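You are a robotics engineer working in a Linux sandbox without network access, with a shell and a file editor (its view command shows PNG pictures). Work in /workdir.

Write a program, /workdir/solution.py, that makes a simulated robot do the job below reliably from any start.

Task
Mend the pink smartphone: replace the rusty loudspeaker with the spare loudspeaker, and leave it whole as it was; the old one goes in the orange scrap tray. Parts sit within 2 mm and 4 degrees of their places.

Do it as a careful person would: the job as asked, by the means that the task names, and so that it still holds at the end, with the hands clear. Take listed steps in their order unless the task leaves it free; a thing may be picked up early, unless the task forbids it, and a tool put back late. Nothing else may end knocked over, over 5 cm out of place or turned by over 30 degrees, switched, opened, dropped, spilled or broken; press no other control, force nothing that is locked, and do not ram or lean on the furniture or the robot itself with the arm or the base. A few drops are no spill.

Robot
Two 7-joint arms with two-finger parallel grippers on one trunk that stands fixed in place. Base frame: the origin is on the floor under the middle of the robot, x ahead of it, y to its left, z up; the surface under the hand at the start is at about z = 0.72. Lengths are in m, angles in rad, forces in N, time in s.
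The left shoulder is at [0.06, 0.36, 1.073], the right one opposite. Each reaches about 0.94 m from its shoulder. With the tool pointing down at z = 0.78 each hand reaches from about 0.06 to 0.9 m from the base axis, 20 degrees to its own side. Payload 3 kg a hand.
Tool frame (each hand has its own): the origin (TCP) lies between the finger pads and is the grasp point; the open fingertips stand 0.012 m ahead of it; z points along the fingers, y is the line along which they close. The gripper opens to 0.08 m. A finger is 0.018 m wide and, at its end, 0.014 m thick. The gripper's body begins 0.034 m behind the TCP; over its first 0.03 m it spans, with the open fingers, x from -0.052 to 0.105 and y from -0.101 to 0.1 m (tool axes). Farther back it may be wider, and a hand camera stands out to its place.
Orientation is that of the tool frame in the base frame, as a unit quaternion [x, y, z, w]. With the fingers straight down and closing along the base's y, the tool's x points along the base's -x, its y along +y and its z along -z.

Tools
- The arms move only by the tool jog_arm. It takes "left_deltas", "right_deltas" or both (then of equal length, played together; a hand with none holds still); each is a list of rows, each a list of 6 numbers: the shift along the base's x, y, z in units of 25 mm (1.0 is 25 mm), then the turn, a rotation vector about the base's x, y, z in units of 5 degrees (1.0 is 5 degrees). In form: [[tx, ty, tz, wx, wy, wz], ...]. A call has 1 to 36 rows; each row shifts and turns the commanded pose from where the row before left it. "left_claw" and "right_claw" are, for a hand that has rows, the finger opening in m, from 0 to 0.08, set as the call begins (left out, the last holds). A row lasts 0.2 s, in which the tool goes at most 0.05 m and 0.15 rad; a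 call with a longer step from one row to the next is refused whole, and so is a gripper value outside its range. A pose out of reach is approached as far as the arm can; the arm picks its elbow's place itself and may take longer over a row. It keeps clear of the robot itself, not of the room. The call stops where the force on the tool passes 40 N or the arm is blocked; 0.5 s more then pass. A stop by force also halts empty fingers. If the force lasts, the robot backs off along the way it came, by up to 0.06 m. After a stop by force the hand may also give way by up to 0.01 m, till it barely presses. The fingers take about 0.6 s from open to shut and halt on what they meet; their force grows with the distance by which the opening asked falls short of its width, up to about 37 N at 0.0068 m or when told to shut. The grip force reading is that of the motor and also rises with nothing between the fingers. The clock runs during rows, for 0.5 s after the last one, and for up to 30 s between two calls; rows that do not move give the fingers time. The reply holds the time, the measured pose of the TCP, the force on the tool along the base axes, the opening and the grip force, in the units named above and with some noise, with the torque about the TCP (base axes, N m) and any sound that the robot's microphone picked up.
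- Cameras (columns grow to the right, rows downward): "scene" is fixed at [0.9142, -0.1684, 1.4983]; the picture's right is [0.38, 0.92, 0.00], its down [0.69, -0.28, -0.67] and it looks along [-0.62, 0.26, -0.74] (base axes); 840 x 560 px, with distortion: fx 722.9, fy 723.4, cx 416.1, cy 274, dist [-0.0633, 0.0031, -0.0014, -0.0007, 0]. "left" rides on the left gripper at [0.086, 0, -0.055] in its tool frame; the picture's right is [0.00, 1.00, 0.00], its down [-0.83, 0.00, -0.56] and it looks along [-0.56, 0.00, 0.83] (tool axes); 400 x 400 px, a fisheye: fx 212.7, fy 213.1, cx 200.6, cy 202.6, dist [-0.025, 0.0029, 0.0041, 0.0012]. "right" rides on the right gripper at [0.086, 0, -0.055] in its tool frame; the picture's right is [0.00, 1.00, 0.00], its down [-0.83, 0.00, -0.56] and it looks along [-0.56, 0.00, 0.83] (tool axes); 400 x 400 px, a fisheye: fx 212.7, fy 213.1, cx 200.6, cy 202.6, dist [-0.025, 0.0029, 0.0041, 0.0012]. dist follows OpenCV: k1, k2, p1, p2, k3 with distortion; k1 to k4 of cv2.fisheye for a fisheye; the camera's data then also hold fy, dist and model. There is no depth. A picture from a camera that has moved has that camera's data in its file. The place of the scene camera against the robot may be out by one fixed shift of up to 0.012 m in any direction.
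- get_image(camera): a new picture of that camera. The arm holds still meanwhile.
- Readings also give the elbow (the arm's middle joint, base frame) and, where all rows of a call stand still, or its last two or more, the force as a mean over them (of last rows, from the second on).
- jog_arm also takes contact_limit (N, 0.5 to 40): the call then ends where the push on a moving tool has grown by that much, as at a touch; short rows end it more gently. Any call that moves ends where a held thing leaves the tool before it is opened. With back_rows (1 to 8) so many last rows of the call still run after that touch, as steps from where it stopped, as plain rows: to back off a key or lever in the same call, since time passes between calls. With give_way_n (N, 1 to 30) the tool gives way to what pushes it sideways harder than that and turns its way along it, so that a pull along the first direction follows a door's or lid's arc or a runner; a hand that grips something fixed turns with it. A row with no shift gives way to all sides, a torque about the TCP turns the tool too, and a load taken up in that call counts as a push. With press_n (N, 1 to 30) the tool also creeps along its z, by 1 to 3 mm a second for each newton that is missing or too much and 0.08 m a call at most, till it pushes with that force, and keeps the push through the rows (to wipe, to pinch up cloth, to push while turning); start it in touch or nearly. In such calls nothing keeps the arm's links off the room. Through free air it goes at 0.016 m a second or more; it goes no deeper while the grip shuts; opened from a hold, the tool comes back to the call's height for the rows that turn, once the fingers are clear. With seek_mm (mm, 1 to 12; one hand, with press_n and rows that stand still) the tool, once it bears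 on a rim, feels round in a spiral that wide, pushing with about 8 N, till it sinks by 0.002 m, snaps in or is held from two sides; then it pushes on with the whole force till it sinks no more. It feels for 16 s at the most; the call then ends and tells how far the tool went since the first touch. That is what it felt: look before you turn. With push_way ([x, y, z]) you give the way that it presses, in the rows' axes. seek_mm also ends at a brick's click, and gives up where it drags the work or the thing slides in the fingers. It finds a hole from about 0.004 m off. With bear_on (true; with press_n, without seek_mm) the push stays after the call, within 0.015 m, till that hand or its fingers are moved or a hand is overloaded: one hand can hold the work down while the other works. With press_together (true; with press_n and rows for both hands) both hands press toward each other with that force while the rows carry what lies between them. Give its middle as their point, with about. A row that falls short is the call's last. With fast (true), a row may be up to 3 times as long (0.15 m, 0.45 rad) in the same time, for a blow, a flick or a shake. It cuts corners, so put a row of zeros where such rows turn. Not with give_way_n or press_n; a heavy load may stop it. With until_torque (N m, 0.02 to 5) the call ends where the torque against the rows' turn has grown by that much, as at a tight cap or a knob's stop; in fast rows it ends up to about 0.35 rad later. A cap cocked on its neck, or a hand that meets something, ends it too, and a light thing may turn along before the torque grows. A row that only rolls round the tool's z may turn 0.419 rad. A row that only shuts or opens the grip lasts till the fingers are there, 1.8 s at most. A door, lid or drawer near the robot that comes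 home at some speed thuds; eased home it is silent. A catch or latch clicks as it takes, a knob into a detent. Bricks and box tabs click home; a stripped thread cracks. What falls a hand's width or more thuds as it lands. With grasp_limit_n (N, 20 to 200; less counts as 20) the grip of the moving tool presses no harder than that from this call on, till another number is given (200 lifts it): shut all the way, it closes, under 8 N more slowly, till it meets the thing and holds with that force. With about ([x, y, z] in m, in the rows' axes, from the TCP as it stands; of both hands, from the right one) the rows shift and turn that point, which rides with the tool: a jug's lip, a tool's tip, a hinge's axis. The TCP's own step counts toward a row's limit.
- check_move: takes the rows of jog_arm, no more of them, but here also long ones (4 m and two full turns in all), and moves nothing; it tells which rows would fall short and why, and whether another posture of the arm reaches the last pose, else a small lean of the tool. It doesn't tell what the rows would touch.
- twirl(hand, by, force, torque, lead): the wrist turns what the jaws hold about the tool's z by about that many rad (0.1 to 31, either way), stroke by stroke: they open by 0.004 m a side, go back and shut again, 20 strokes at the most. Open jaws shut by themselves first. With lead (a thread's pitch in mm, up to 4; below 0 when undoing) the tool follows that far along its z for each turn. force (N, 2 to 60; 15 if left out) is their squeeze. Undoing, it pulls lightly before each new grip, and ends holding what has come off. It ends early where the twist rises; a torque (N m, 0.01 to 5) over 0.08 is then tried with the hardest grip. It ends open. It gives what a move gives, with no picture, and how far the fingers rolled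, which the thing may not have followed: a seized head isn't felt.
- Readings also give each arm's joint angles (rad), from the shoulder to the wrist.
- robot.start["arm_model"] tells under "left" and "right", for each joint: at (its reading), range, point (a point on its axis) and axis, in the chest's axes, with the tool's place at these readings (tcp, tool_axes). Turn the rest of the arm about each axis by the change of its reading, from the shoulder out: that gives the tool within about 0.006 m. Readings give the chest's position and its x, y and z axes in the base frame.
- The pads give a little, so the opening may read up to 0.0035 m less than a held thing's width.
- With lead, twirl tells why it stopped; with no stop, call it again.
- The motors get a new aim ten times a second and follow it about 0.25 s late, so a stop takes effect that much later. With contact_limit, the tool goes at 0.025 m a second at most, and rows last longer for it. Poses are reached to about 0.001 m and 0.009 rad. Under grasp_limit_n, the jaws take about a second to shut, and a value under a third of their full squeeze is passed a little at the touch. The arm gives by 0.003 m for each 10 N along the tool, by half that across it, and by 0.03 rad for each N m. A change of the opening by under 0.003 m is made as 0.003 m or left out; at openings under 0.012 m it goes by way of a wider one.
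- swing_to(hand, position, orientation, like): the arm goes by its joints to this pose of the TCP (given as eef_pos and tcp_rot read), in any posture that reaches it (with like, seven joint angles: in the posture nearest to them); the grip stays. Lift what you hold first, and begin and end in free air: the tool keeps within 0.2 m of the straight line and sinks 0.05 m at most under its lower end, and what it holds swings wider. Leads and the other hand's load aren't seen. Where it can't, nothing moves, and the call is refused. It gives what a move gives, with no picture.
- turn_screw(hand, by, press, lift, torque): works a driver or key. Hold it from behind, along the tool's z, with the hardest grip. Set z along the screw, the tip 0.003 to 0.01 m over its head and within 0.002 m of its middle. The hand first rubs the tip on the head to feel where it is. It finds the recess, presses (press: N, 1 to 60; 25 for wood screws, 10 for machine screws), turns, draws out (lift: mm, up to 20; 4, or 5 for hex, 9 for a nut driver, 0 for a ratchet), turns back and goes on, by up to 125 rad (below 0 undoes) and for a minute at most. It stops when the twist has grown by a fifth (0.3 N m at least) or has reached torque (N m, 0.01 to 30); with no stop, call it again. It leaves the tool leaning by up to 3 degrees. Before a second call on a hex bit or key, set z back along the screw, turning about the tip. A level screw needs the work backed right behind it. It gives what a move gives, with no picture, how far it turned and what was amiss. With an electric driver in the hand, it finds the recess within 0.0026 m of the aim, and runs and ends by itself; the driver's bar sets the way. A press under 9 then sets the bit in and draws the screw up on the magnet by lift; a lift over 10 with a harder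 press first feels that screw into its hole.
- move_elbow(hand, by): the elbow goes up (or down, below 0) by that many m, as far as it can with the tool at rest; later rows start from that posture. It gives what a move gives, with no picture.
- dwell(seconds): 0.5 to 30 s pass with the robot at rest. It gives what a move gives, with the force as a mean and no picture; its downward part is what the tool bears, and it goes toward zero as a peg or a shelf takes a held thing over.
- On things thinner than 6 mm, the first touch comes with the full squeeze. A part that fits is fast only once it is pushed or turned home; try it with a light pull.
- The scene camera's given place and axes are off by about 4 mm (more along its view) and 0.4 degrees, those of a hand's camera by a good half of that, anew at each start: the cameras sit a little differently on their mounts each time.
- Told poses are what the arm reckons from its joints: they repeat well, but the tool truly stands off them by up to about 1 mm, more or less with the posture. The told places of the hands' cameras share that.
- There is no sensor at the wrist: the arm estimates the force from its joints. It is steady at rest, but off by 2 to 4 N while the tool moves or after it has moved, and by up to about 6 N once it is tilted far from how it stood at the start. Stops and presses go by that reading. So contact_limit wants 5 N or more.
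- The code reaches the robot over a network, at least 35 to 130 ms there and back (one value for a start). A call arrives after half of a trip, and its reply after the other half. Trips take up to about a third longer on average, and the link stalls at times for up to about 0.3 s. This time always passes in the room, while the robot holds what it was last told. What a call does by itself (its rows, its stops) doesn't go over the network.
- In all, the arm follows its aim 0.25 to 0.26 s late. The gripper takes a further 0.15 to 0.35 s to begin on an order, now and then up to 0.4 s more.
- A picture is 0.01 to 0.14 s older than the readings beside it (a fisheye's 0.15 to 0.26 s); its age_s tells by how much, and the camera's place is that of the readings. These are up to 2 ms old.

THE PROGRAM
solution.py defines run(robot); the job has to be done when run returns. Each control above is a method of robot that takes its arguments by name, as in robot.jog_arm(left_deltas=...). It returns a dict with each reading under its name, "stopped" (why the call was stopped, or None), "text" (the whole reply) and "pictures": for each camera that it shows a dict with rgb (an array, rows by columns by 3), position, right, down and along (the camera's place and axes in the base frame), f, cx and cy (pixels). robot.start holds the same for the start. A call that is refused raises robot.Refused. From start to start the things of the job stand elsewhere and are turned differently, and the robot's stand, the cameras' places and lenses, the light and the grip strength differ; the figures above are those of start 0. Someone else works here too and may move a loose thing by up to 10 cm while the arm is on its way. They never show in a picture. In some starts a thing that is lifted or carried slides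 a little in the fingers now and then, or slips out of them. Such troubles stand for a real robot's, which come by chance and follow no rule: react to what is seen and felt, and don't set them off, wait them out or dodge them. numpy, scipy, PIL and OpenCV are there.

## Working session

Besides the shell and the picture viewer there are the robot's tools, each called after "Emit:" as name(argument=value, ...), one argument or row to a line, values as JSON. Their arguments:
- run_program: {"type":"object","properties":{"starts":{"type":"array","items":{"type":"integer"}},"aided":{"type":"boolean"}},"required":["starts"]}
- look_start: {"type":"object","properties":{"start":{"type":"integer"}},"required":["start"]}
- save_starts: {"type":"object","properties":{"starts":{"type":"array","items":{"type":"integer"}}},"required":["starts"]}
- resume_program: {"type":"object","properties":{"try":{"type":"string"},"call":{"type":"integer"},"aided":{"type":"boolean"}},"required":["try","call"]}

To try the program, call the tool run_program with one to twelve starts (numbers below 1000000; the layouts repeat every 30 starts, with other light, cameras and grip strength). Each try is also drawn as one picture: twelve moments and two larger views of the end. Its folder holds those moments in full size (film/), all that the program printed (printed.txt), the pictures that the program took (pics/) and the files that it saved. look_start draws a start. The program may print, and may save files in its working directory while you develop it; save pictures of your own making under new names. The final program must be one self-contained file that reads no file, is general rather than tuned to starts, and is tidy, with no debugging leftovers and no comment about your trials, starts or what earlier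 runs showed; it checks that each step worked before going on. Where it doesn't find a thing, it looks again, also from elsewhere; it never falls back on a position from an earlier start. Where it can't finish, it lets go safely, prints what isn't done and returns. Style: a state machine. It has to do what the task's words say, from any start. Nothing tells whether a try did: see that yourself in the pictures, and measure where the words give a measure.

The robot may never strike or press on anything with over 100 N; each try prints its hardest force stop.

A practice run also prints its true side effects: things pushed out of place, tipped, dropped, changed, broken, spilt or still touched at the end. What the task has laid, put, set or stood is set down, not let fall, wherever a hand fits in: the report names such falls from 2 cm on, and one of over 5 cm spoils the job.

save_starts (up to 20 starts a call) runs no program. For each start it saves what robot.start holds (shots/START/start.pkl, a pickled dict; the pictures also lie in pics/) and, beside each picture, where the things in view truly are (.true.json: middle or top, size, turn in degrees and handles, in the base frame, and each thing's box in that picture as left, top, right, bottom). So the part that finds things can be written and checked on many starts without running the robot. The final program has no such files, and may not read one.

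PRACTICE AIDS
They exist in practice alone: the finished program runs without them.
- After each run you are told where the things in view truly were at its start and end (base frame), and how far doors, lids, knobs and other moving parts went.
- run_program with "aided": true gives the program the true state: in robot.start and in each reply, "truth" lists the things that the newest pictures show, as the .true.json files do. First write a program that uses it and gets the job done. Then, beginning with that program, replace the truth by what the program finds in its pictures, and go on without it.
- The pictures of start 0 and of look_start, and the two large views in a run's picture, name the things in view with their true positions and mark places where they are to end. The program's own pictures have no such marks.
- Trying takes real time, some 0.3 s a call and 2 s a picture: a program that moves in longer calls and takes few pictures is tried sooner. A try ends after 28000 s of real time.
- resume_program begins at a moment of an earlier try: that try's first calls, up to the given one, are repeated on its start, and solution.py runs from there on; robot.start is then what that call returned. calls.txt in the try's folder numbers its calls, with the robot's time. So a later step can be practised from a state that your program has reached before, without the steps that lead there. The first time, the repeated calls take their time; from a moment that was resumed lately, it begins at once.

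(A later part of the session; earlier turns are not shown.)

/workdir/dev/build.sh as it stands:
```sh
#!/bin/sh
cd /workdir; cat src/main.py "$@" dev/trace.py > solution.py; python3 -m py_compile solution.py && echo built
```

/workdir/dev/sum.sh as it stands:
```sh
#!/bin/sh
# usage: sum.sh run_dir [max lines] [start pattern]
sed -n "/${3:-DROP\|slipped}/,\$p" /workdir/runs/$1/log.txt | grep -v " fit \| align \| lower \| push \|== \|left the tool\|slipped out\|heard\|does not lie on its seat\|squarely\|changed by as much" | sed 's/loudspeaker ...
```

```bash
cd /workdir && sed -n '/== look at the spare/,/== inspect the spare/p' runs/027_start78/log.txt | cut -c1-200 | grep -v "012345" | head -40; echo;  sed -n '/== fetch the spare/,/== inspect the spare/p' runs/027_start64/log.txt | cut -c1-200 | grep -v "012345" | head -60
```

```text
[154 220s] == look at the spare cpu 9
[162 235s]   fit spare loudspeaker [160, 162] 01235 (301.7 -22.1 725.4|31.6 -0.1 10.4) d (-0.1 -0.0 -0.2|0.4 0.0 -0.3) q=0.90 truth [0.302, -0.023, 0.731] 31.0 t0 
look at the spare: the spare loudspeaker cannot be gripped squarely as it lies
[162 235s] == find room to right the spare cpu 13
[165 242s]   spot (-128.0 -156.0 0.0|-0.0 0.0 0.0)
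[165 242s] == pick up the spare cpu 13
[170 250s]   fit spare loudspeaker [168, 170] 0125 (302.3 -23.1 726.3|31.4 0.0 0.0) d (-0.0 -0.2 0.1|0.0 0.0 0.0) q=0.99 truth [0.302, -0.023, 0.731] 31.0 t0 
[170 250s]   take spare loudspeaker (302.3 -23.1 726.3|31.4 0.0 0.0) grip (302.3 -23.1 740.8|121.4 0.0 0.0) 0.05 True  truth [0.302, -0.023, 0.731] 31.0 t0
[172 253s]   fit spare loudspeaker [172] 015 (302.1 -22.8 726.3|31.7 0.0 0.0) d (-0.0 0.4 0.0|0.3 0.0 0.0) q=0.99 truth [0.302, -0.023, 0.731] 31.0 t0 
[176 258s]    right align (301.2 -22.4 780.2|121.4 -0.3 -0.3) err (0.8 0.6 0.2|-0.3 -0.3 -0.3) F [0.5, 0.2, -0.1] gap 0.0589  
[177 260s]    right lower (301.2 -22.3 740.6|121.4 -0.3 -0.3) err (0.9 0.5 -0.2|-0.3 -0.3 -0.3) F [-0.4, -0.5, 1.4] gap 0.0589 -0.0002486124713724225 
[178 263s] == right the spare cpu 15
[181 269s]    right lower (272.5 -135.8 734.4|90.0 -0.1 0.2) err (0.2 0.3 0.1|0.0 -0.1 0.2) F [-0.3, -1.5, -0.3] gap 0.0487 5.574177817557757e-05 
[183 274s] == measure for the spare cpu 15
[189 281s]   fit phone [187, 189] 015 (400.6 19.2 720.0|-0.1 0.0 0.0) d (-0.2 6.1 0.0|-0.1 0.0 0.0) q=0.98 truth [0.399, 0.34, 0.724] 0.0 t0 
[189 281s] == look at the spare cpu 15
[194 286s]   fit spare loudspeaker [192, 194] 0125 (272.9 -136.8 718.8|-0.5 0.0 0.0) d (-0.0 0.0 -0.0|0.1 0.0 0.0) q=1.00 truth [0.272, -0.136, 0.723] 0.0 t0 
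[194 286s] == fetch the spare cpu 16
[194 286s]   take spare loudspeaker (272.9 -136.8 720.0|-0.5 0.0 0.0) grip (272.9 -136.8 734.5|89.5 0.0 0.0) 0.05 True  truth [0.272, -0.136, 0.723] 0.0 t0
[196 288s]   fit spare loudspeaker [196] 015 (273.1 -137.5 720.0|-0.6 0.0 0.0) d (0.2 -0.7 0.0|-0.1 0.0 0.0) q=1.00 truth [0.272, -0.136, 0.723] 0.0 t0 
[200 293s]    right align (273.5 -137.5 779.9|89.5 -0.1 -0.1) err (-0.0 -0.4 -0.1|0.1 -0.1 -0.1) F [0.4, 1.3, -1.0] gap 0.0589  
[201 296s]    right lower (273.4 -137.8 734.6|89.5 -0.2 -0.2) err (-0.3 -0.4 0.1|0.1 -0.2 -0.2) F [0.4, 1.1, 0.6] gap 0.0589 0.00010000000000010001 
[202 298s] == bring the spare cpu 16
[204 302s] == line up the spare cpu 16
[205 302s]   fit phone [205] 015 (400.4 19.4 720.0|0.1 0.0 0.0) d (-0.2 0.2 0.0|0.2 0.0 0.0) q=1.00 truth [0.399, 0.34, 0.724] 0.0 t0 
[205 302s]   fit spare loudspeaker [205] 0125 (401.5 -29.0 764.0|-0.8 -0.1 -0.1) d (0.7 1.9 -1.8|-0.4 0.0 0.0) q=0.94 truth [0.401, -0.03, 0.769] 0.0 t0 
[205 302s] == insert the spare cpu 17
[208 305s]    right align (399.8 -33.3 775.6|90.3 0.1 0.1) err (-0.4 0.1 0.2|-0.1 0.1 0.1) F [0.5, 0.1, 0.1] gap 0.0487  
[217 312s]    ! jog_arm ['right_deltas'] ['heard: snap']
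[217 312s]    right push (400.2 -32.0 768.6|90.6 -0.2 -0.2)  F [-2.9, -3.4, 19.4] gap 0.0487 True [ 0.1  0.5  0.6  2.4 -0.8  0.4 -0.2]
[220 316s] == press the spare cpu 17
[220 316s] == inspect the spare cpu 17

[160 242s] == fetch the spare cpu 13
[160 242s]   take spare loudspeaker (367.4 -67.6 727.4|-28.0 0.0 0.0) grip (367.4 -67.6 741.9|62.0 0.0 0.0) 0.05 True  truth [0.367, -0.067, 0.731] -28.0 t0
[163 246s]   fit spare loudspeaker [163] 015 (367.1 -68.1 727.4|-27.6 0.0 0.0) d (-0.0 -0.5 0.0|0.3 0.0 0.0) q=0.96 truth [0.367, -0.067, 0.731] -28.0 t0 
[167 251s]    right align (367.6 -68.6 780.3|62.3 0.0 0.2) err (-0.2 -0.7 0.3|-0.1 0.0 0.2) F [-0.5, 0.2, 0.4] gap 0.0586  
[168 254s]    right lower (366.8 -68.1 742.5|62.3 -0.3 -0.2) err (-0.1 0.3 0.6|-0.1 -0.3 -0.2) F [0.6, 1.0, 0.3] gap 0.0586 0.0005952045129605787 
[169 256s] == bring the spare cpu 13
[171 260s]    ! jog_arm ['right_deltas'] ['stopped in row 9 (right hand): the held thing left the tool; the commanded pose is now the measured one']
bring the spare: the spare loudspeaker slipped out of the fingers
[172 260s] == press the spare cpu 13
[178 267s]   fit spare loudspeaker [176, 178] 0125 (501.2 -79.8 753.2|-1.0 0.0 0.0) d (0.2 -0.5 0.4|-0.6 0.0 0.0) q=0.97 truth [0.5, -0.08, 0.758] -1.0 t0 
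[182 275s]    right align (501.8 -80.1 777.3|88.7 0.1 -0.1) err (-0.2 -0.6 -0.2|-0.3 0.1 -0.1) F [0.1, 0.7, 0.5] gap 0.0  
[193 284s]    right push (502.0 -79.8 772.8|88.9 -0.0 -0.2)  F [-6.3, -7.2, 32.3] gap 0.0 True [-0.4  0.8  0.9  2.2 -1.1  0.7 -0.3]
[200 292s]    right align (500.7 -79.1 776.9|89.4 0.1 -0.1) err (0.7 0.5 -0.6|0.4 0.1 -0.1) F [0.5, 0.4, 0.1] gap 0.0  
[210 300s]    right push (501.1 -79.2 773.0|89.4 -0.0 -0.2)  F [-5.2, -7.1, 29.1] gap 0.0 True [-0.4  0.8  0.9  2.2 -1.1  0.7 -0.3]
[211 302s]    ! jog_arm ['right_deltas'] ['stopped in row 1 (right hand): the force on the tool passed its limit at 41 N (the readings are from after the stop); the commanded pose is ']
[216 308s]    right align (501.2 -79.1 778.2|89.0 0.0 0.3) err (0.7 0.0 0.7|0.0 0.0 0.3) F [0.0, 0.3, -0.2] gap 0.0  
[227 317s]    right push (500.6 -79.6 772.9|89.0 0.0 0.0)  F [-7.1, -6.7, 29.3] gap 0.0 True [-0.4  0.8  0.9  2.2 -1.1  0.7 -0.3]
[228 318s]    ! jog_arm ['right_deltas'] ['stopped in row 1 (right hand): the force on the tool passed its limit at 44 N (the readings are from after the stop); the commanded pose is ']
press the spare: the spare loudspeaker did not snap in
[230 320s] == measure for the spare cpu 15
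[236 326s]   fit phone [234, 236] 015 (500.9 -30.1 720.0|-0.1 0.0 0.0) d (0.1 3.1 0.0|-0.1 0.0 0.0) q=0.98 truth [0.498, 0.29, 0.724] 0.0 t0 
[236 326s] == look at the spare cpu 15
[240 330s]   fit spare loudspeaker [238, 240] 0125 (501.0 -80.0 754.3|-0.3 0.0 0.0) d (0.1 -0.2 0.2|-0.2 0.0 0.0) q=1.00 truth [0.5, -0.08, 0.758] 0.0 t0 
[240 330s] == fetch the spare cpu 16
[240 330s]   take spare loudspeaker (501.0 -80.0 754.3|-0.3 0.0 0.0) grip (501.0 -80.0 769.0|89.7 0.0 0.0) 0.05 True  truth [0.5, -0.08, 0.758] 0.0 t0
[242 332s]   fit spare loudspeaker [242] 015 (501.0 -80.0 754.3|-0.5 0.0 0.0) d (0.0 0.0 0.0|-0.3 0.0 0.0) q=0.96 truth [0.5, -0.08, 0.758] 0.0 t0 
[246 338s]    right align (501.2 -80.3 794.5|89.7 0.2 0.1) err (-0.3 -0.2 0.5|0.2 0.2 0.1) F [0.5, 1.9, -0.3] gap 0.0586  
[247 340s]    right lower (500.4 -80.5 769.4|89.7 0.2 0.1) err (-0.5 0.6 0.4|0.2 0.2 0.1) F [0.7, 1.1, 0.8] gap 0.0586 0.00040000000000006697 
[248 342s] == bring the spare cpu 16
[250 344s] == line up the spare cpu 16
[251 344s]   fit phone [251] 015 (501.0 -30.3 720.0|-0.0 0.0 0.0) d (0.1 -0.2 0.0|0.1 0.0 0.0) q=1.00 truth [0.498, 0.29, 0.724] 0.0 t0 
[251 344s]   fit spare loudspeaker [251] 0125 (501.3 -79.7 765.5|-0.1 0.1 -0.2) d (0.7 0.3 -0.5|0.2 0.0 -0.0) q=0.96 truth [0.5, -0.08, 0.77] 0.0 t0 
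[251 344s] == insert the spare cpu 17
[254 347s]    right align (500.6 -81.7 774.9|89.7 -0.2 0.2) err (-0.4 -0.2 0.3|-0.1 -0.2 0.2) F [-0.6, 0.9, 0.5] gap 0.0486  
[266 357s]    right push (500.9 -80.3 768.2|89.7 -0.1 -0.1)  F [-3.1, -1.7, 31.7] gap 0.0486 True [-0.4  0.8  0.9  2.2 -1.1  0.7 -0.3]
[268 360s]    ! jog_arm ['right_deltas'] ['heard: snap']
[269 361s] == press the spare cpu 17
[269 361s] == inspect the spare cpu 17
```

```bash
cd /workdir && tail -5 dev/inject.py && dev/build.sh dev/inject.py
```

```text
    Hand.carry_over = carry2
SEED = 0
RANGE = {'scrap the rusty one': (0.45, 0.9), 'bring the spare': (0.3, 0.85)}
_inject({'lay the cover down': 1, 'scrap the rusty one': 1, 'bring the spare': 1, 'bring the cover': 1})
TAIL = 1
built
```

Emit:
run_program(
  starts=[3,5,14,2,9],
  aided=true,
)

```text
start 3: the program ran to its end; ended at 836 s after 555 calls; force stops 3, the hardest at 40 N; side effects: none; picture: runs/028_start3/film.png
truly, at the start (base frame, m): spare loudspeaker middle [0.421, -0.236, 0.731], turned -110.0 degrees; pink back cover middle [0.4, -0.08, 0.758], turned -90.0 degrees; orange scrap tray top [0.37, 0.1, 0.724], turned -90.0 degrees; alcohol pump dish middle [0.7, -0.015, 0.805], slid to -0.0 (shut 0.0, open 0.004); battery charger plug middle [0.56, -0.458, 0.805], turned -180.0 degrees; charge key middle [0.516, -0.275, 0.742], slid to -0.0 (shut 0.0, open 0.002); black circuit board middle [0.55, 0.135, 0.721], turned 82.0 degrees; gold glass back middle [0.555, 0.0, 0.728], turned -180.0 degrees; gold phone middle [0.555, 0.0, 0.723], turned -180.0 degrees; battery charger middle [0.555, -0.23, 0.732], turned -90.0 degrees; repair ticket middle [0.412, -0.345, 0.748], turned -90.0 degrees;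 alcohol dispenser middle [0.7, -0.015, 0.759], turned -90.0 degrees; battery charger cord middle [0.572, -0.386, 0.732]; loudspeaker rest middle [0.421, -0.236, 0.724], turned -110.0 degrees; wipes box middle [0.748, 0.145, 0.761], turned 133.0 degrees; orange scrap tray middle [0.37, 0.1, 0.732], turned -90.0 degrees
truly, at the end (base frame, m): pink back cover middle [0.4, -0.08, 0.758], turned -90.0 degrees; rusty loudspeaker middle [0.37, 0.1, 0.727], turned -90.0 degrees; orange scrap tray top [0.37, 0.1, 0.724], turned -90.0 degrees; battery charger plug middle [0.56, -0.458, 0.805], turned -180.0 degrees; microfibre cloth middle [0.546, 0.573, 0.723], its own corners [[0.615, 0.506, 0.723], [0.611, 0.636, 0.725], [0.481, 0.637, 0.723], [0.485, 0.508, 0.723]], 100% lying open; repair ticket middle [0.412, -0.345, 0.748], turned -90.0 degrees; teal phone middle [0.565, 0.41, 0.724], turned 86.0 degrees; battery charger cord middle [0.572, -0.386, 0.732]; charge key middle [0.516, -0.275, 0.742], slid to -0.0 (shut 0.0, open 0.002); red phone middle [0.565, 0.3, 0.724], turned 98.0 degrees; new phone battery pull tab middle [0.683, 0.59, 0.722], turned to -9.0 degrees (shut -9.0, open 180.0); loudspeaker rest middle [0.421, -0.236, 0.724], turned -110.0 degrees; new phone battery middle [0.682, 0.63, 0.722], turned -180.0 degrees; battery charger middle [0.555, -0.23, 0.732], turned -90.0 degrees; white back cover middle [0.735, 0.485, 0.722], turned 94.0 degrees; phone hot plate plug middle [0.79, -0.458, 0.805], turned -180.0 degrees
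truly, parts that move: alcohol pump dish slides from 0 (shut) to 4 (open) mm: -0 at the start, -0 to -0 on the way, -0 at the end; charge key slides from 0 (shut) to 2 (open) mm: -0 at the start, -0 to -0 on the way, -0 at the end; heat dial turns from 0 (shut) to 270 (open) degrees: 0 at the start, 0 to 0 on the way, 0 at the end; new phone battery pull tab turns from -9 (shut) to 180 (open) degrees: -9 at the start, -9 to -9 on the way, -9 at the end; flat phone battery lead turns from -10 (shut) to 170 (open) degrees: -0.1 at the start, -0.1 to -0.1 on the way, -0.1 at the end; hot plate power key slides from 0 (shut) to 2 (open) mm: -0 at the start, -0 to -0 on the way, -0 at the end; charger spring pin slides from 0 (shut) to 1 (open) mm: -0 at the start, -0 to -0 on the way, -0 at the end
Done: the spare is in, the cover is on and the rusty loudspeaker lies in the tray.

start 5: the program ran to its end; ended at 1031 s after 581 calls; force stops 0; side effects: none; picture: runs/028_start5/film.png
truly, at the start (base frame, m): spare loudspeaker middle [0.446, -0.127, 0.731], turned -98.0 degrees; pink back cover middle [0.4, 0.02, 0.758], turned -90.0 degrees; orange scrap tray top [0.37, 0.2, 0.724], turned -90.0 degrees; charge key middle [0.516, -0.175, 0.742], slid to -0.0 (shut 0.0, open 0.002); battery charger middle [0.555, -0.13, 0.732], turned -90.0 degrees; battery charger plug middle [0.56, -0.358, 0.805], turned -180.0 degrees; heat dial middle [0.698, -0.125, 0.75], turned to 0.0 degrees (shut 0.0, open 270.0); loudspeaker rest middle [0.446, -0.127, 0.724], turned -98.0 degrees; battery charger cord middle [0.572, -0.286, 0.732]; repair ticket middle [0.412, -0.245, 0.748], turned -90.0 degrees; black circuit board middle [0.55, 0.235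, 0.721], turned 82.0 degrees; red phone middle [0.565, 0.4, 0.724], turned 98.0 degrees; flat phone battery middle [0.63, -0.006, 0.722], turned 90.0 degrees; alcohol pump dish middle [0.7, 0.085, 0.805], slid to -0.0 (shut 0.0, open 0.004); wipes box middle [0.748, 0.245, 0.761], turned 133.0 degrees; phone hot plate middle [0.775, -0.1, 0.756], turned -90.0 degrees
truly, at the end (base frame, m): pink back cover middle [0.4, 0.02, 0.758], turned -90.0 degrees; rusty loudspeaker middle [0.37, 0.202, 0.727], turned -90.0 degrees; orange scrap tray top [0.37, 0.201, 0.724], turned -90.0 degrees; battery charger plug middle [0.56, -0.358, 0.805], turned -180.0 degrees; teal phone middle [0.565, 0.51, 0.724], turned 86.0 degrees; red phone middle [0.565, 0.4, 0.724], turned 98.0 degrees; battery charger cord middle [0.572, -0.286, 0.732]; repair ticket middle [0.412, -0.245, 0.748], turned -90.0 degrees; black circuit board middle [0.55, 0.235, 0.721], turned 82.0 degrees; steel screw dish middle [0.735, 0.445, 0.728], turned 90.0 degrees; white back cover middle [0.735, 0.585, 0.722], turned 94.0 degrees; orange scrap tray middle [0.37, 0.201, 0.732], turned -90.0 degrees; charge key middle [0.516, -0.175, 0.742], slid to -0.0 (shut 0.0, open 0.002); wipes box middle [0.748, 0.245, 0.761], turned 133.0 degrees
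truly, parts that move: charge key slides from 0 (shut) to 2 (open) mm: -0 at the start, -0 to -0 on the way, -0 at the end; heat dial turns from 0 (shut) to 270 (open) degrees: 0 at the start, 0 to 0 on the way, 0 at the end; alcohol pump dish slides from 0 (shut) to 4 (open) mm: -0 at the start, -0 to -0 on the way, -0 at the end; hot plate power key slides from 0 (shut) to 2 (open) mm: -0 at the start, -0 to -0 on the way, -0 at the end; flat phone battery lead turns from -10 (shut) to 170 (open) degrees: -0.1 at the start, -0.1 to -0.1 on the way, -0.1 at the end; new phone battery pull tab turns from -9 (shut) to 180 (open) degrees: -9 at the start, -9 to -9 on the way, -9 at the end; charger spring pin slides from 0 (shut) to 1 (open) mm: -0 at the start, -0 to -0 on the way, -0 at the end
Done: the spare is in, the cover is on and the rusty loudspeaker lies in the tray.

start 14: the program ran to its end; ended at 567 s after 424 calls; force stops 1, the hardest at 40 N; side effects: none; picture: runs/028_start14/film.png
truly, at the start (base frame, m): spare loudspeaker middle [0.579, -0.071, 0.731], turned -107.0 degrees; pink back cover middle [0.45, -0.03, 0.758], turned -90.0 degrees; orange scrap tray top [0.42, 0.15, 0.724], turned -90.0 degrees; charge key middle [0.566, -0.225, 0.742], slid to -0.0 (shut 0.0, open 0.002); battery charger plug middle [0.61, -0.408, 0.805], turned -180.0 degrees; repair ticket middle [0.462, -0.295, 0.748], turned -90.0 degrees; black circuit board middle [0.6, 0.185, 0.721], turned 82.0 degrees; battery charger middle [0.605, -0.18, 0.732], turned -90.0 degrees; orange scrap tray middle [0.42, 0.15, 0.732], turned -90.0 degrees; battery charger cord middle [0.622, -0.336, 0.732]; gold glass back middle [0.605,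 0.05, 0.728], turned -180.0 degrees; gold phone middle [0.605, 0.05, 0.723], turned -180.0 degrees; alcohol pump dish middle [0.75, 0.035, 0.805], slid to -0.0 (shut 0.0, open 0.004); loudspeaker rest middle [0.579, -0.071, 0.724], turned -107.0 degrees; red phone middle [0.615, 0.35, 0.724], turned 98.0 degrees; heat dial middle [0.748, -0.175, 0.75], turned to 0.0 degrees (shut 0.0, open 270.0)
truly, at the end (base frame, m): pink back cover middle [0.449, -0.03, 0.758], turned -91.0 degrees; rusty loudspeaker middle [0.42, 0.141, 0.727], turned -90.0 degrees; orange scrap tray top [0.42, 0.15, 0.724], turned -90.0 degrees; battery charger plug middle [0.61, -0.408, 0.805], turned -180.0 degrees; repair ticket middle [0.462, -0.295, 0.748], turned -90.0 degrees; red phone middle [0.615, 0.35, 0.724], turned 98.0 degrees; battery charger cord middle [0.622, -0.336, 0.732]; charge key middle [0.566, -0.225, 0.742], slid to -0.0 (shut 0.0, open 0.002); battery charger middle [0.605, -0.18, 0.732], turned -90.0 degrees; orange scrap tray middle [0.42, 0.15, 0.732], turned -90.0 degrees; black circuit board middle [0.6, 0.185, 0.721], turned 82.0 degrees; phone hot plate plug middle [0.84, -0.408, 0.805], turned -180.0 degrees
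truly, parts that move: charge key slides from 0 (shut) to 2 (open) mm: -0 at the start, -0 to -0 on the way, -0 at the end; alcohol pump dish slides from 0 (shut) to 4 (open) mm: -0 at the start, -0 to -0 on the way, -0 at the end; heat dial turns from 0 (shut) to 270 (open) degrees: 0 at the start, 0 to 0 on the way, 0 at the end; flat phone battery lead turns from -10 (shut) to 170 (open) degrees: -0.1 at the start, -0.1 to -0.1 on the way, -0.1 at the end; new phone battery pull tab turns from -9 (shut) to 180 (open) degrees: -9 at the start, -9 to -9 on the way, -9 at the end; screen cleaner spray trigger turns from 0 (shut) to 20 (open) degrees: -0 at the start, -0 to -0 on the way, -0 at the end; charger spring pin slides from 0 (shut) to 1 (open) mm: -0 at the start, -0 to -0 on the way, -0 at the end; hot plate power key slides from 0 (shut) to 2 (open) mm: -0 at the start, -0 to -0 on the way, -0 at the end
Done: the spare is in, the cover is on and the rusty loudspeaker lies in the tray.

start 2: the program ran to its end; ended at 539 s after 417 calls; force stops 0; side effects: none; picture: runs/028_start2/film.png
truly, at the start (base frame, m): spare loudspeaker middle [0.516, -0.254, 0.731], turned -98.0 degrees; pink back cover middle [0.5, -0.08, 0.758], turned -90.0 degrees; orange scrap tray top [0.47, 0.1, 0.724], turned -90.0 degrees; repair ticket middle [0.512, -0.345, 0.748], turned -90.0 degrees; battery charger plug middle [0.66, -0.458, 0.805], turned -180.0 degrees; loudspeaker rest middle [0.516, -0.254, 0.724], turned -98.0 degrees; charge key middle [0.616, -0.275, 0.742], slid to -0.0 (shut 0.0, open 0.002); battery charger middle [0.655, -0.23, 0.732], turned -90.0 degrees; battery charger cord middle [0.672, -0.386, 0.732];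 black circuit board middle [0.65, 0.135, 0.721], turned 82.0 degrees; orange scrap tray middle [0.47, 0.1, 0.732], turned -90.0 degrees; red phone middle [0.665, 0.3, 0.724], turned 98.0 degrees; phone holder middle [0.5, -0.08, 0.74], turned -90.0 degrees; gold glass back middle [0.655, 0.0, 0.728], turned -180.0 degrees; gold phone middle [0.655, 0.0, 0.723], turned -180.0 degrees; alcohol pump dish middle [0.8, -0.015, 0.805], slid to -0.0 (shut 0.0, open 0.004)
truly, at the end (base frame, m): pink back cover middle [0.5, -0.08, 0.758], turned -90.0 degrees; rusty loudspeaker middle [0.47, 0.1, 0.727], turned -90.0 degrees; orange scrap tray top [0.47, 0.1, 0.724], turned -90.0 degrees; battery charger plug middle [0.66, -0.458, 0.805], turned -180.0 degrees; repair ticket middle [0.512, -0.345, 0.748], turned -90.0 degrees; teal phone middle [0.665, 0.41, 0.724], turned 86.0 degrees; battery charger cord middle [0.672, -0.386, 0.732]; loudspeaker rest middle [0.516, -0.254, 0.724], turned -98.0 degrees; charge key middle [0.616, -0.275, 0.742], slid to -0.0 (shut 0.0, open 0.002); red phone middle [0.665, 0.3, 0.724], turned 98.0 degrees; battery charger middle [0.655, -0.23, 0.732], turned -90.0 degrees
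truly, parts that move: charge key slides from 0 (shut) to 2 (open) mm: -0 at the start, -0 to -0 on the way, -0 at the end; alcohol pump dish slides from 0 (shut) to 4 (open) mm: -0 at the start, -0 to -0 on the way, -0 at the end; heat dial turns from 0 (shut) to 270 (open) degrees: 0 at the start, 0 to 0 on the way, 0 at the end; new phone battery pull tab turns from -9 (shut) to 180 (open) degrees: -9 at the start, -9 to -9 on the way, -9 at the end; flat phone battery lead turns from -10 (shut) to 170 (open) degrees: -0.1 at the start, -0.1 to -0.1 on the way, -0.1 at the end; hot plate power key slides from 0 (shut) to 2 (open) mm: -0 at the start, -0 to -0 on the way, -0 at the end; charger spring pin slides from 0 (shut) to 1 (open) mm: -0 at the start, -0 to -0 on the way, -0 at the end
Done: the spare is in, the cover is on and the rusty loudspeaker lies in the tray.

start 9: the program ran to its end; ended at 521 s after 380 calls; force stops 0; side effects: none; picture: runs/028_start9/film.png
truly, at the start (base frame, m): spare loudspeaker middle [0.459, -0.216, 0.731], turned -110.0 degrees; pink back cover middle [0.55, -0.03, 0.758], turned -90.0 degrees; orange scrap tray top [0.52, 0.15, 0.724], turned -90.0 degrees; black circuit board middle [0.7, 0.185, 0.721], turned 82.0 degrees; battery charger plug middle [0.71, -0.408, 0.805], turned -180.0 degrees; repair ticket middle [0.562, -0.295, 0.748], turned -90.0 degrees; gold glass back middle [0.705, 0.05, 0.728], turned -180.0 degrees; orange scrap tray middle [0.52, 0.15, 0.732], turned -90.0 degrees; gold phone middle [0.705, 0.05, 0.723], turned -180.0 degrees; alcohol pump dish middle [0.85, 0.035, 0.805], slid to -0.0 (shut 0.0, open 0.004); red phone middle [0.715, 0.35, 0.724],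 turned 98.0 degrees; charge key middle [0.666, -0.225, 0.742], slid to -0.0 (shut 0.0, open 0.002); wipes box middle [0.898, 0.195, 0.761], turned 133.0 degrees; alcohol dispenser middle [0.85, 0.035, 0.759], turned -90.0 degrees; loudspeaker rest middle [0.459, -0.216, 0.724], turned -110.0 degrees; black port tester middle [0.898, 0.195, 0.736], turned 136.0 degrees
truly, at the end (base frame, m): pink back cover middle [0.55, -0.03, 0.758], turned -90.0 degrees; rusty loudspeaker middle [0.521, 0.151, 0.727], turned -90.0 degrees; orange scrap tray top [0.52, 0.15, 0.724], turned -90.0 degrees; repair ticket middle [0.562, -0.295, 0.748], turned -90.0 degrees; teal phone middle [0.715, 0.46, 0.724], turned 86.0 degrees; microfibre cloth middle [0.696, 0.623, 0.723], its own corners [[0.765, 0.556, 0.723], [0.761, 0.686, 0.725], [0.631, 0.687, 0.723], [0.635, 0.558, 0.723]], 100% lying open; loudspeaker rest middle [0.459, -0.216, 0.724], turned -110.0 degrees; red phone middle [0.715, 0.35, 0.724], turned 98.0 degrees; battery charger cord middle [0.722, -0.336, 0.732]; charge key middle [0.666, -0.225, 0.742], slid to -0.0 (shut 0.0, open 0.002); orange scrap tray middle [0.52, 0.15, 0.732], turned -90.0 degrees
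truly, parts that move: alcohol pump dish slides from 0 (shut) to 4 (open) mm: -0 at the start, -0 to -0 on the way, -0 at the end; charge key slides from 0 (shut) to 2 (open) mm: -0 at the start, -0 to -0 on the way, -0 at the end; hot plate power key slides from 0 (shut) to 2 (open) mm: -0 at the start, -0 to -0 on the way, -0 at the end; heat dial turns from 0 (shut) to 270 (open) degrees: 0 at the start, 0 to 0 on the way, 0 at the end; flat phone battery lead turns from -10 (shut) to 170 (open) degrees: -0.1 at the start, -0.1 to -0.1 on the way, -0.1 at the end; charger spring pin slides from 0 (shut) to 1 (open) mm: -0 at the start, -0 to -0 on the way, -0 at the end
Done: the spare is in, the cover is on and the rusty loudspeaker lies in the tray.
```

```bash
cd /workdir && for r in runs/027* runs/028*; do echo -n "$r "; sed -n '/== inspect the spare/,/== measure for the cover/p' $r/log.txt | grep "fit spare" | tail -1 | sed 's/.*fit spare loudspeaker//; s/ d (.*) q/ q/'; done; dev/sum.sh 028_start5 40 "DROP in 'bring the spare"; dev/sum.sh 028_start3 30 "DROP in 'bring the spare"
```

```text
runs/027_start61  [224, 226] 0125 (450.3 -80.0 753.7|0.0 0.0 0.0) q=1.00 truth [0.45, -0.08, 0.757] 0.0 t0 
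runs/027_start64  [277, 279] 0125 (500.6 -80.4 752.4|-0.1 0.0 0.0) q=0.92 truth [0.5, -0.08, 0.757] 0.0 t0 
runs/027_start68  [195, 197] 0125 (449.6 20.1 753.5|0.0 0.0 0.0) q=1.00 truth [0.45, 0.02, 0.757] 0.0 t0 
runs/027_start71  [198, 200] 0125 (450.4 -81.5 753.4|-0.0 0.0 0.0) q=1.00 truth [0.45, -0.081, 0.757] 0.0 t0 
runs/027_start74  [201, 203] 0125 (450.6 -79.6 753.7|0.8 0.0 0.0) q=1.00 truth [0.45, -0.08, 0.757] 1.0 t0 
runs/027_start75  [220, 222] 0125 (549.0 -129.5 753.7|-0.5 0.0 0.0) q=0.97 truth [0.549, -0.13, 0.757] 0.0 t0 
runs/027_start77  [193, 195] 0125 (401.1 -29.8 755.0|-0.0 0.0 0.0) q=0.99 truth [0.4, -0.03, 0.757] 0.0 t0 
runs/027_start78  [228, 230] 0125 (400.4 -30.5 753.0|0.6 0.0 0.0) q=0.99 truth [0.4, -0.03, 0.757] 1.0 t0 
runs/028_start14  [349, 351] 0125 (448.8 -80.5 753.9|-0.8 0.0 0.0) q=1.00 truth [0.449, -0.08, 0.757] -1.0 t0 
runs/028_start2  [331, 333] 0125 (499.4 -130.4 754.7|0.2 0.0 0.0) q=1.00 truth [0.5, -0.13, 0.757] 1.0 t0 
runs/028_start3  [413, 415] 0125 (399.6 -129.5 754.1|-0.4 0.0 0.0) q=0.99 truth [0.4, -0.13, 0.757] 0.0 t0 
runs/028_start5  [464, 466] 0125 (399.6 -29.9 753.5|0.2 0.0 0.0) q=0.96 truth [0.4, -0.03, 0.757] 0.0 t0 
runs/028_start9  [284, 286] 0125 (549.2 -80.2 753.8|-0.2 0.0 0.0) q=0.92 truth [0.55, -0.08, 0.757] 0.0 t0 
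 DROP in 'bring the spare' at [ 24. -101. 46.]
[245 356s] tumbled spare (411.3 -106.1 722.5|-176.2 -0.8 175.1) t175 0.65 truth [0.411, -0.106, 0.723] 184.0 t180
[267 410s] tumbled spare (411.4 -106.2 722.0|-175.8 -1.0 -179.6) t179 0.92 truth [0.411, -0.106, 0.723] 184.0 t180
[270 443s] spot (-128.0 -152.0 0.0|0.0 0.0 0.0)
[288 471s] tumbled spare (411.3 -106.2 722.0|-175.9 -0.4 -179.7) t179 0.91 truth [0.411, -0.106, 0.723] 184.0 t180
[288 471s] take spare (411.3 -106.2 733.6|94.1 0.0 0.0) 0.05 False truth [0.411, -0.106, 0.723] 184.0 t180
[301 523s] ! stop row 1 (right hand): the arm was blocked (arm near the robot's body); the commanded pose is now the measured one"]
looking for the phone: the right arm was stopped on its way
[327 561s] tumbled spare (271.7 -133.1 721.8|179.6 -0.1 179.7) t180 0.95 truth [0.272, -0.133, 0.723] 180.0 t180
[345 611s] tumbled spare (271.6 -133.2 721.9|179.5 -0.9 -179.4) t179 0.95 truth [0.272, -0.133, 0.723] 180.0 t180
[345 611s] take spare (271.5 -138.4 736.5|89.5 -35.0 0.0) 0.05 False truth [0.272, -0.133, 0.723] 180.0 t180
[382 699s] tumbled spare (271.2 -133.0 729.2|0.7 0.7 89.9) t90 0.67 truth [0.272, -0.133, 0.73] -88.0 t90
[400 753s] tumbled spare (271.3 -132.9 728.8|0.3 -0.1 88.3) t88 0.68 truth [0.272, -0.133, 0.73] -88.0 t90
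[400 753s] take spare (271.3 -132.9 733.5|90.3 0.0 0.0) 0.05 False truth [0.272, -0.133, 0.73] -88.0 t90
[427 822s] take spare (272.0 -130.3 734.5|84.0 0.0 0.0) 0.05 True truth [0.272, -0.13, 0.723] -6.0 t0
[479 886s] take back cover (400.1 411.6 734.5|-90.2 0.0 0.0) 0.06 True truth [0.399, 0.413, 0.724] 0.0 t0
 DROP in 'bring the cover' at [-1. 74. 46.]
[512 932s] spot (0.0 320.0 0.0|-0.0 0.0 0.0)
[517 939s] take back cover (400.4 91.8 760.5|-87.9 0.0 0.0) 0.06 False truth [0.4, 0.093, 0.752] 3.0 t25
[542 978s] take back cover (402.9 338.6 734.5|-90.6 0.0 0.0) 0.06 True truth [0.402, 0.34, 0.724] 0.0 t0
Done: the spare is in, the cover is on and the rusty lies in the tray.
 DROP in 'bring the spare' at [ 15. -120. 46.]
[241 332s] tumbled spare (395.0 -206.7 722.6|-144.0 1.5 176.5) t176 0.87 truth [0.395, -0.207, 0.723] 217.0 t180
[264 388s] tumbled spare (395.5 -206.6 722.6|-143.8 -0.3 -174.1) t174 0.98 truth [0.395, -0.207, 0.723] 217.0 t180
[267 419s] spot (-128.0 -68.0 0.0|-0.0 0.0 0.0)
[285 449s] tumbled spare (395.0 -206.9 722.5|-143.9 -0.3 -176.0) t176 0.97 truth [0.395, -0.207, 0.723] 217.0 t180
[285 449s] take spare (397.7 -210.6 733.8|-53.9 0.0 0.0) 0.05 False truth [0.395, -0.207, 0.723] 217.0 t180
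[310 512s] take spare (311.6 -160.0 734.5|-153.7 0.0 0.0) 0.05 True truth [0.312, -0.161, 0.723] 117.0 t0
fetch the spare: something is in the fingers' way at the spare 
[335 550s] spot (-128.0 40.0 0.0|-0.0 0.0 0.0)
[340 555s] take spare (311.6 -159.9 734.5|116.1 0.0 0.0) 0.02 False truth [0.312, -0.161, 0.723] 117.0 t0
[364 593s] take spare (272.5 -38.8 734.5|179.0 0.0 0.0) 0.05 True truth [0.272, -0.039, 0.723] 89.0 t0
[384 618s] ! stop row 1 (right hand): the force on the tool passed its limit at 40 N (the readings are from after the stop); the commanded p
[428 668s] take back cover (399.8 240.3 734.5|-90.0 0.0 0.0) 0.06 True truth [0.4, 0.24, 0.724] 0.0 t0
 DROP in 'bring the cover' at [ -0. 254. 46.]
[463 712s] spot (-0.0 408.0 0.0|0.0 0.0 0.0)
[468 719s] take back cover (402.9 168.0 749.4|-89.6 0.0 -8.4) 0.06 False truth [0.401, 0.167, 0.74] 2.0 t13
[480 741s] ! stop row 13 (left hand): the force on the tool passed its limit at 40 N (the readings are from after the stop); the commanded p
[494 758s] take back cover (400.6 326.9 734.5|-90.0 0.0 0.0) 0.06 True truth [0.401, 0.326, 0.724] 0.0 t0
[520 793s] take back cover (397.0 53.4 763.3|-89.2 0.0 7.0) 0.06 True truth [0.398, 0.053, 0.752] 0.0 t9
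Done: the spare is in, the cover is on and the rusty lies in the tray.
```

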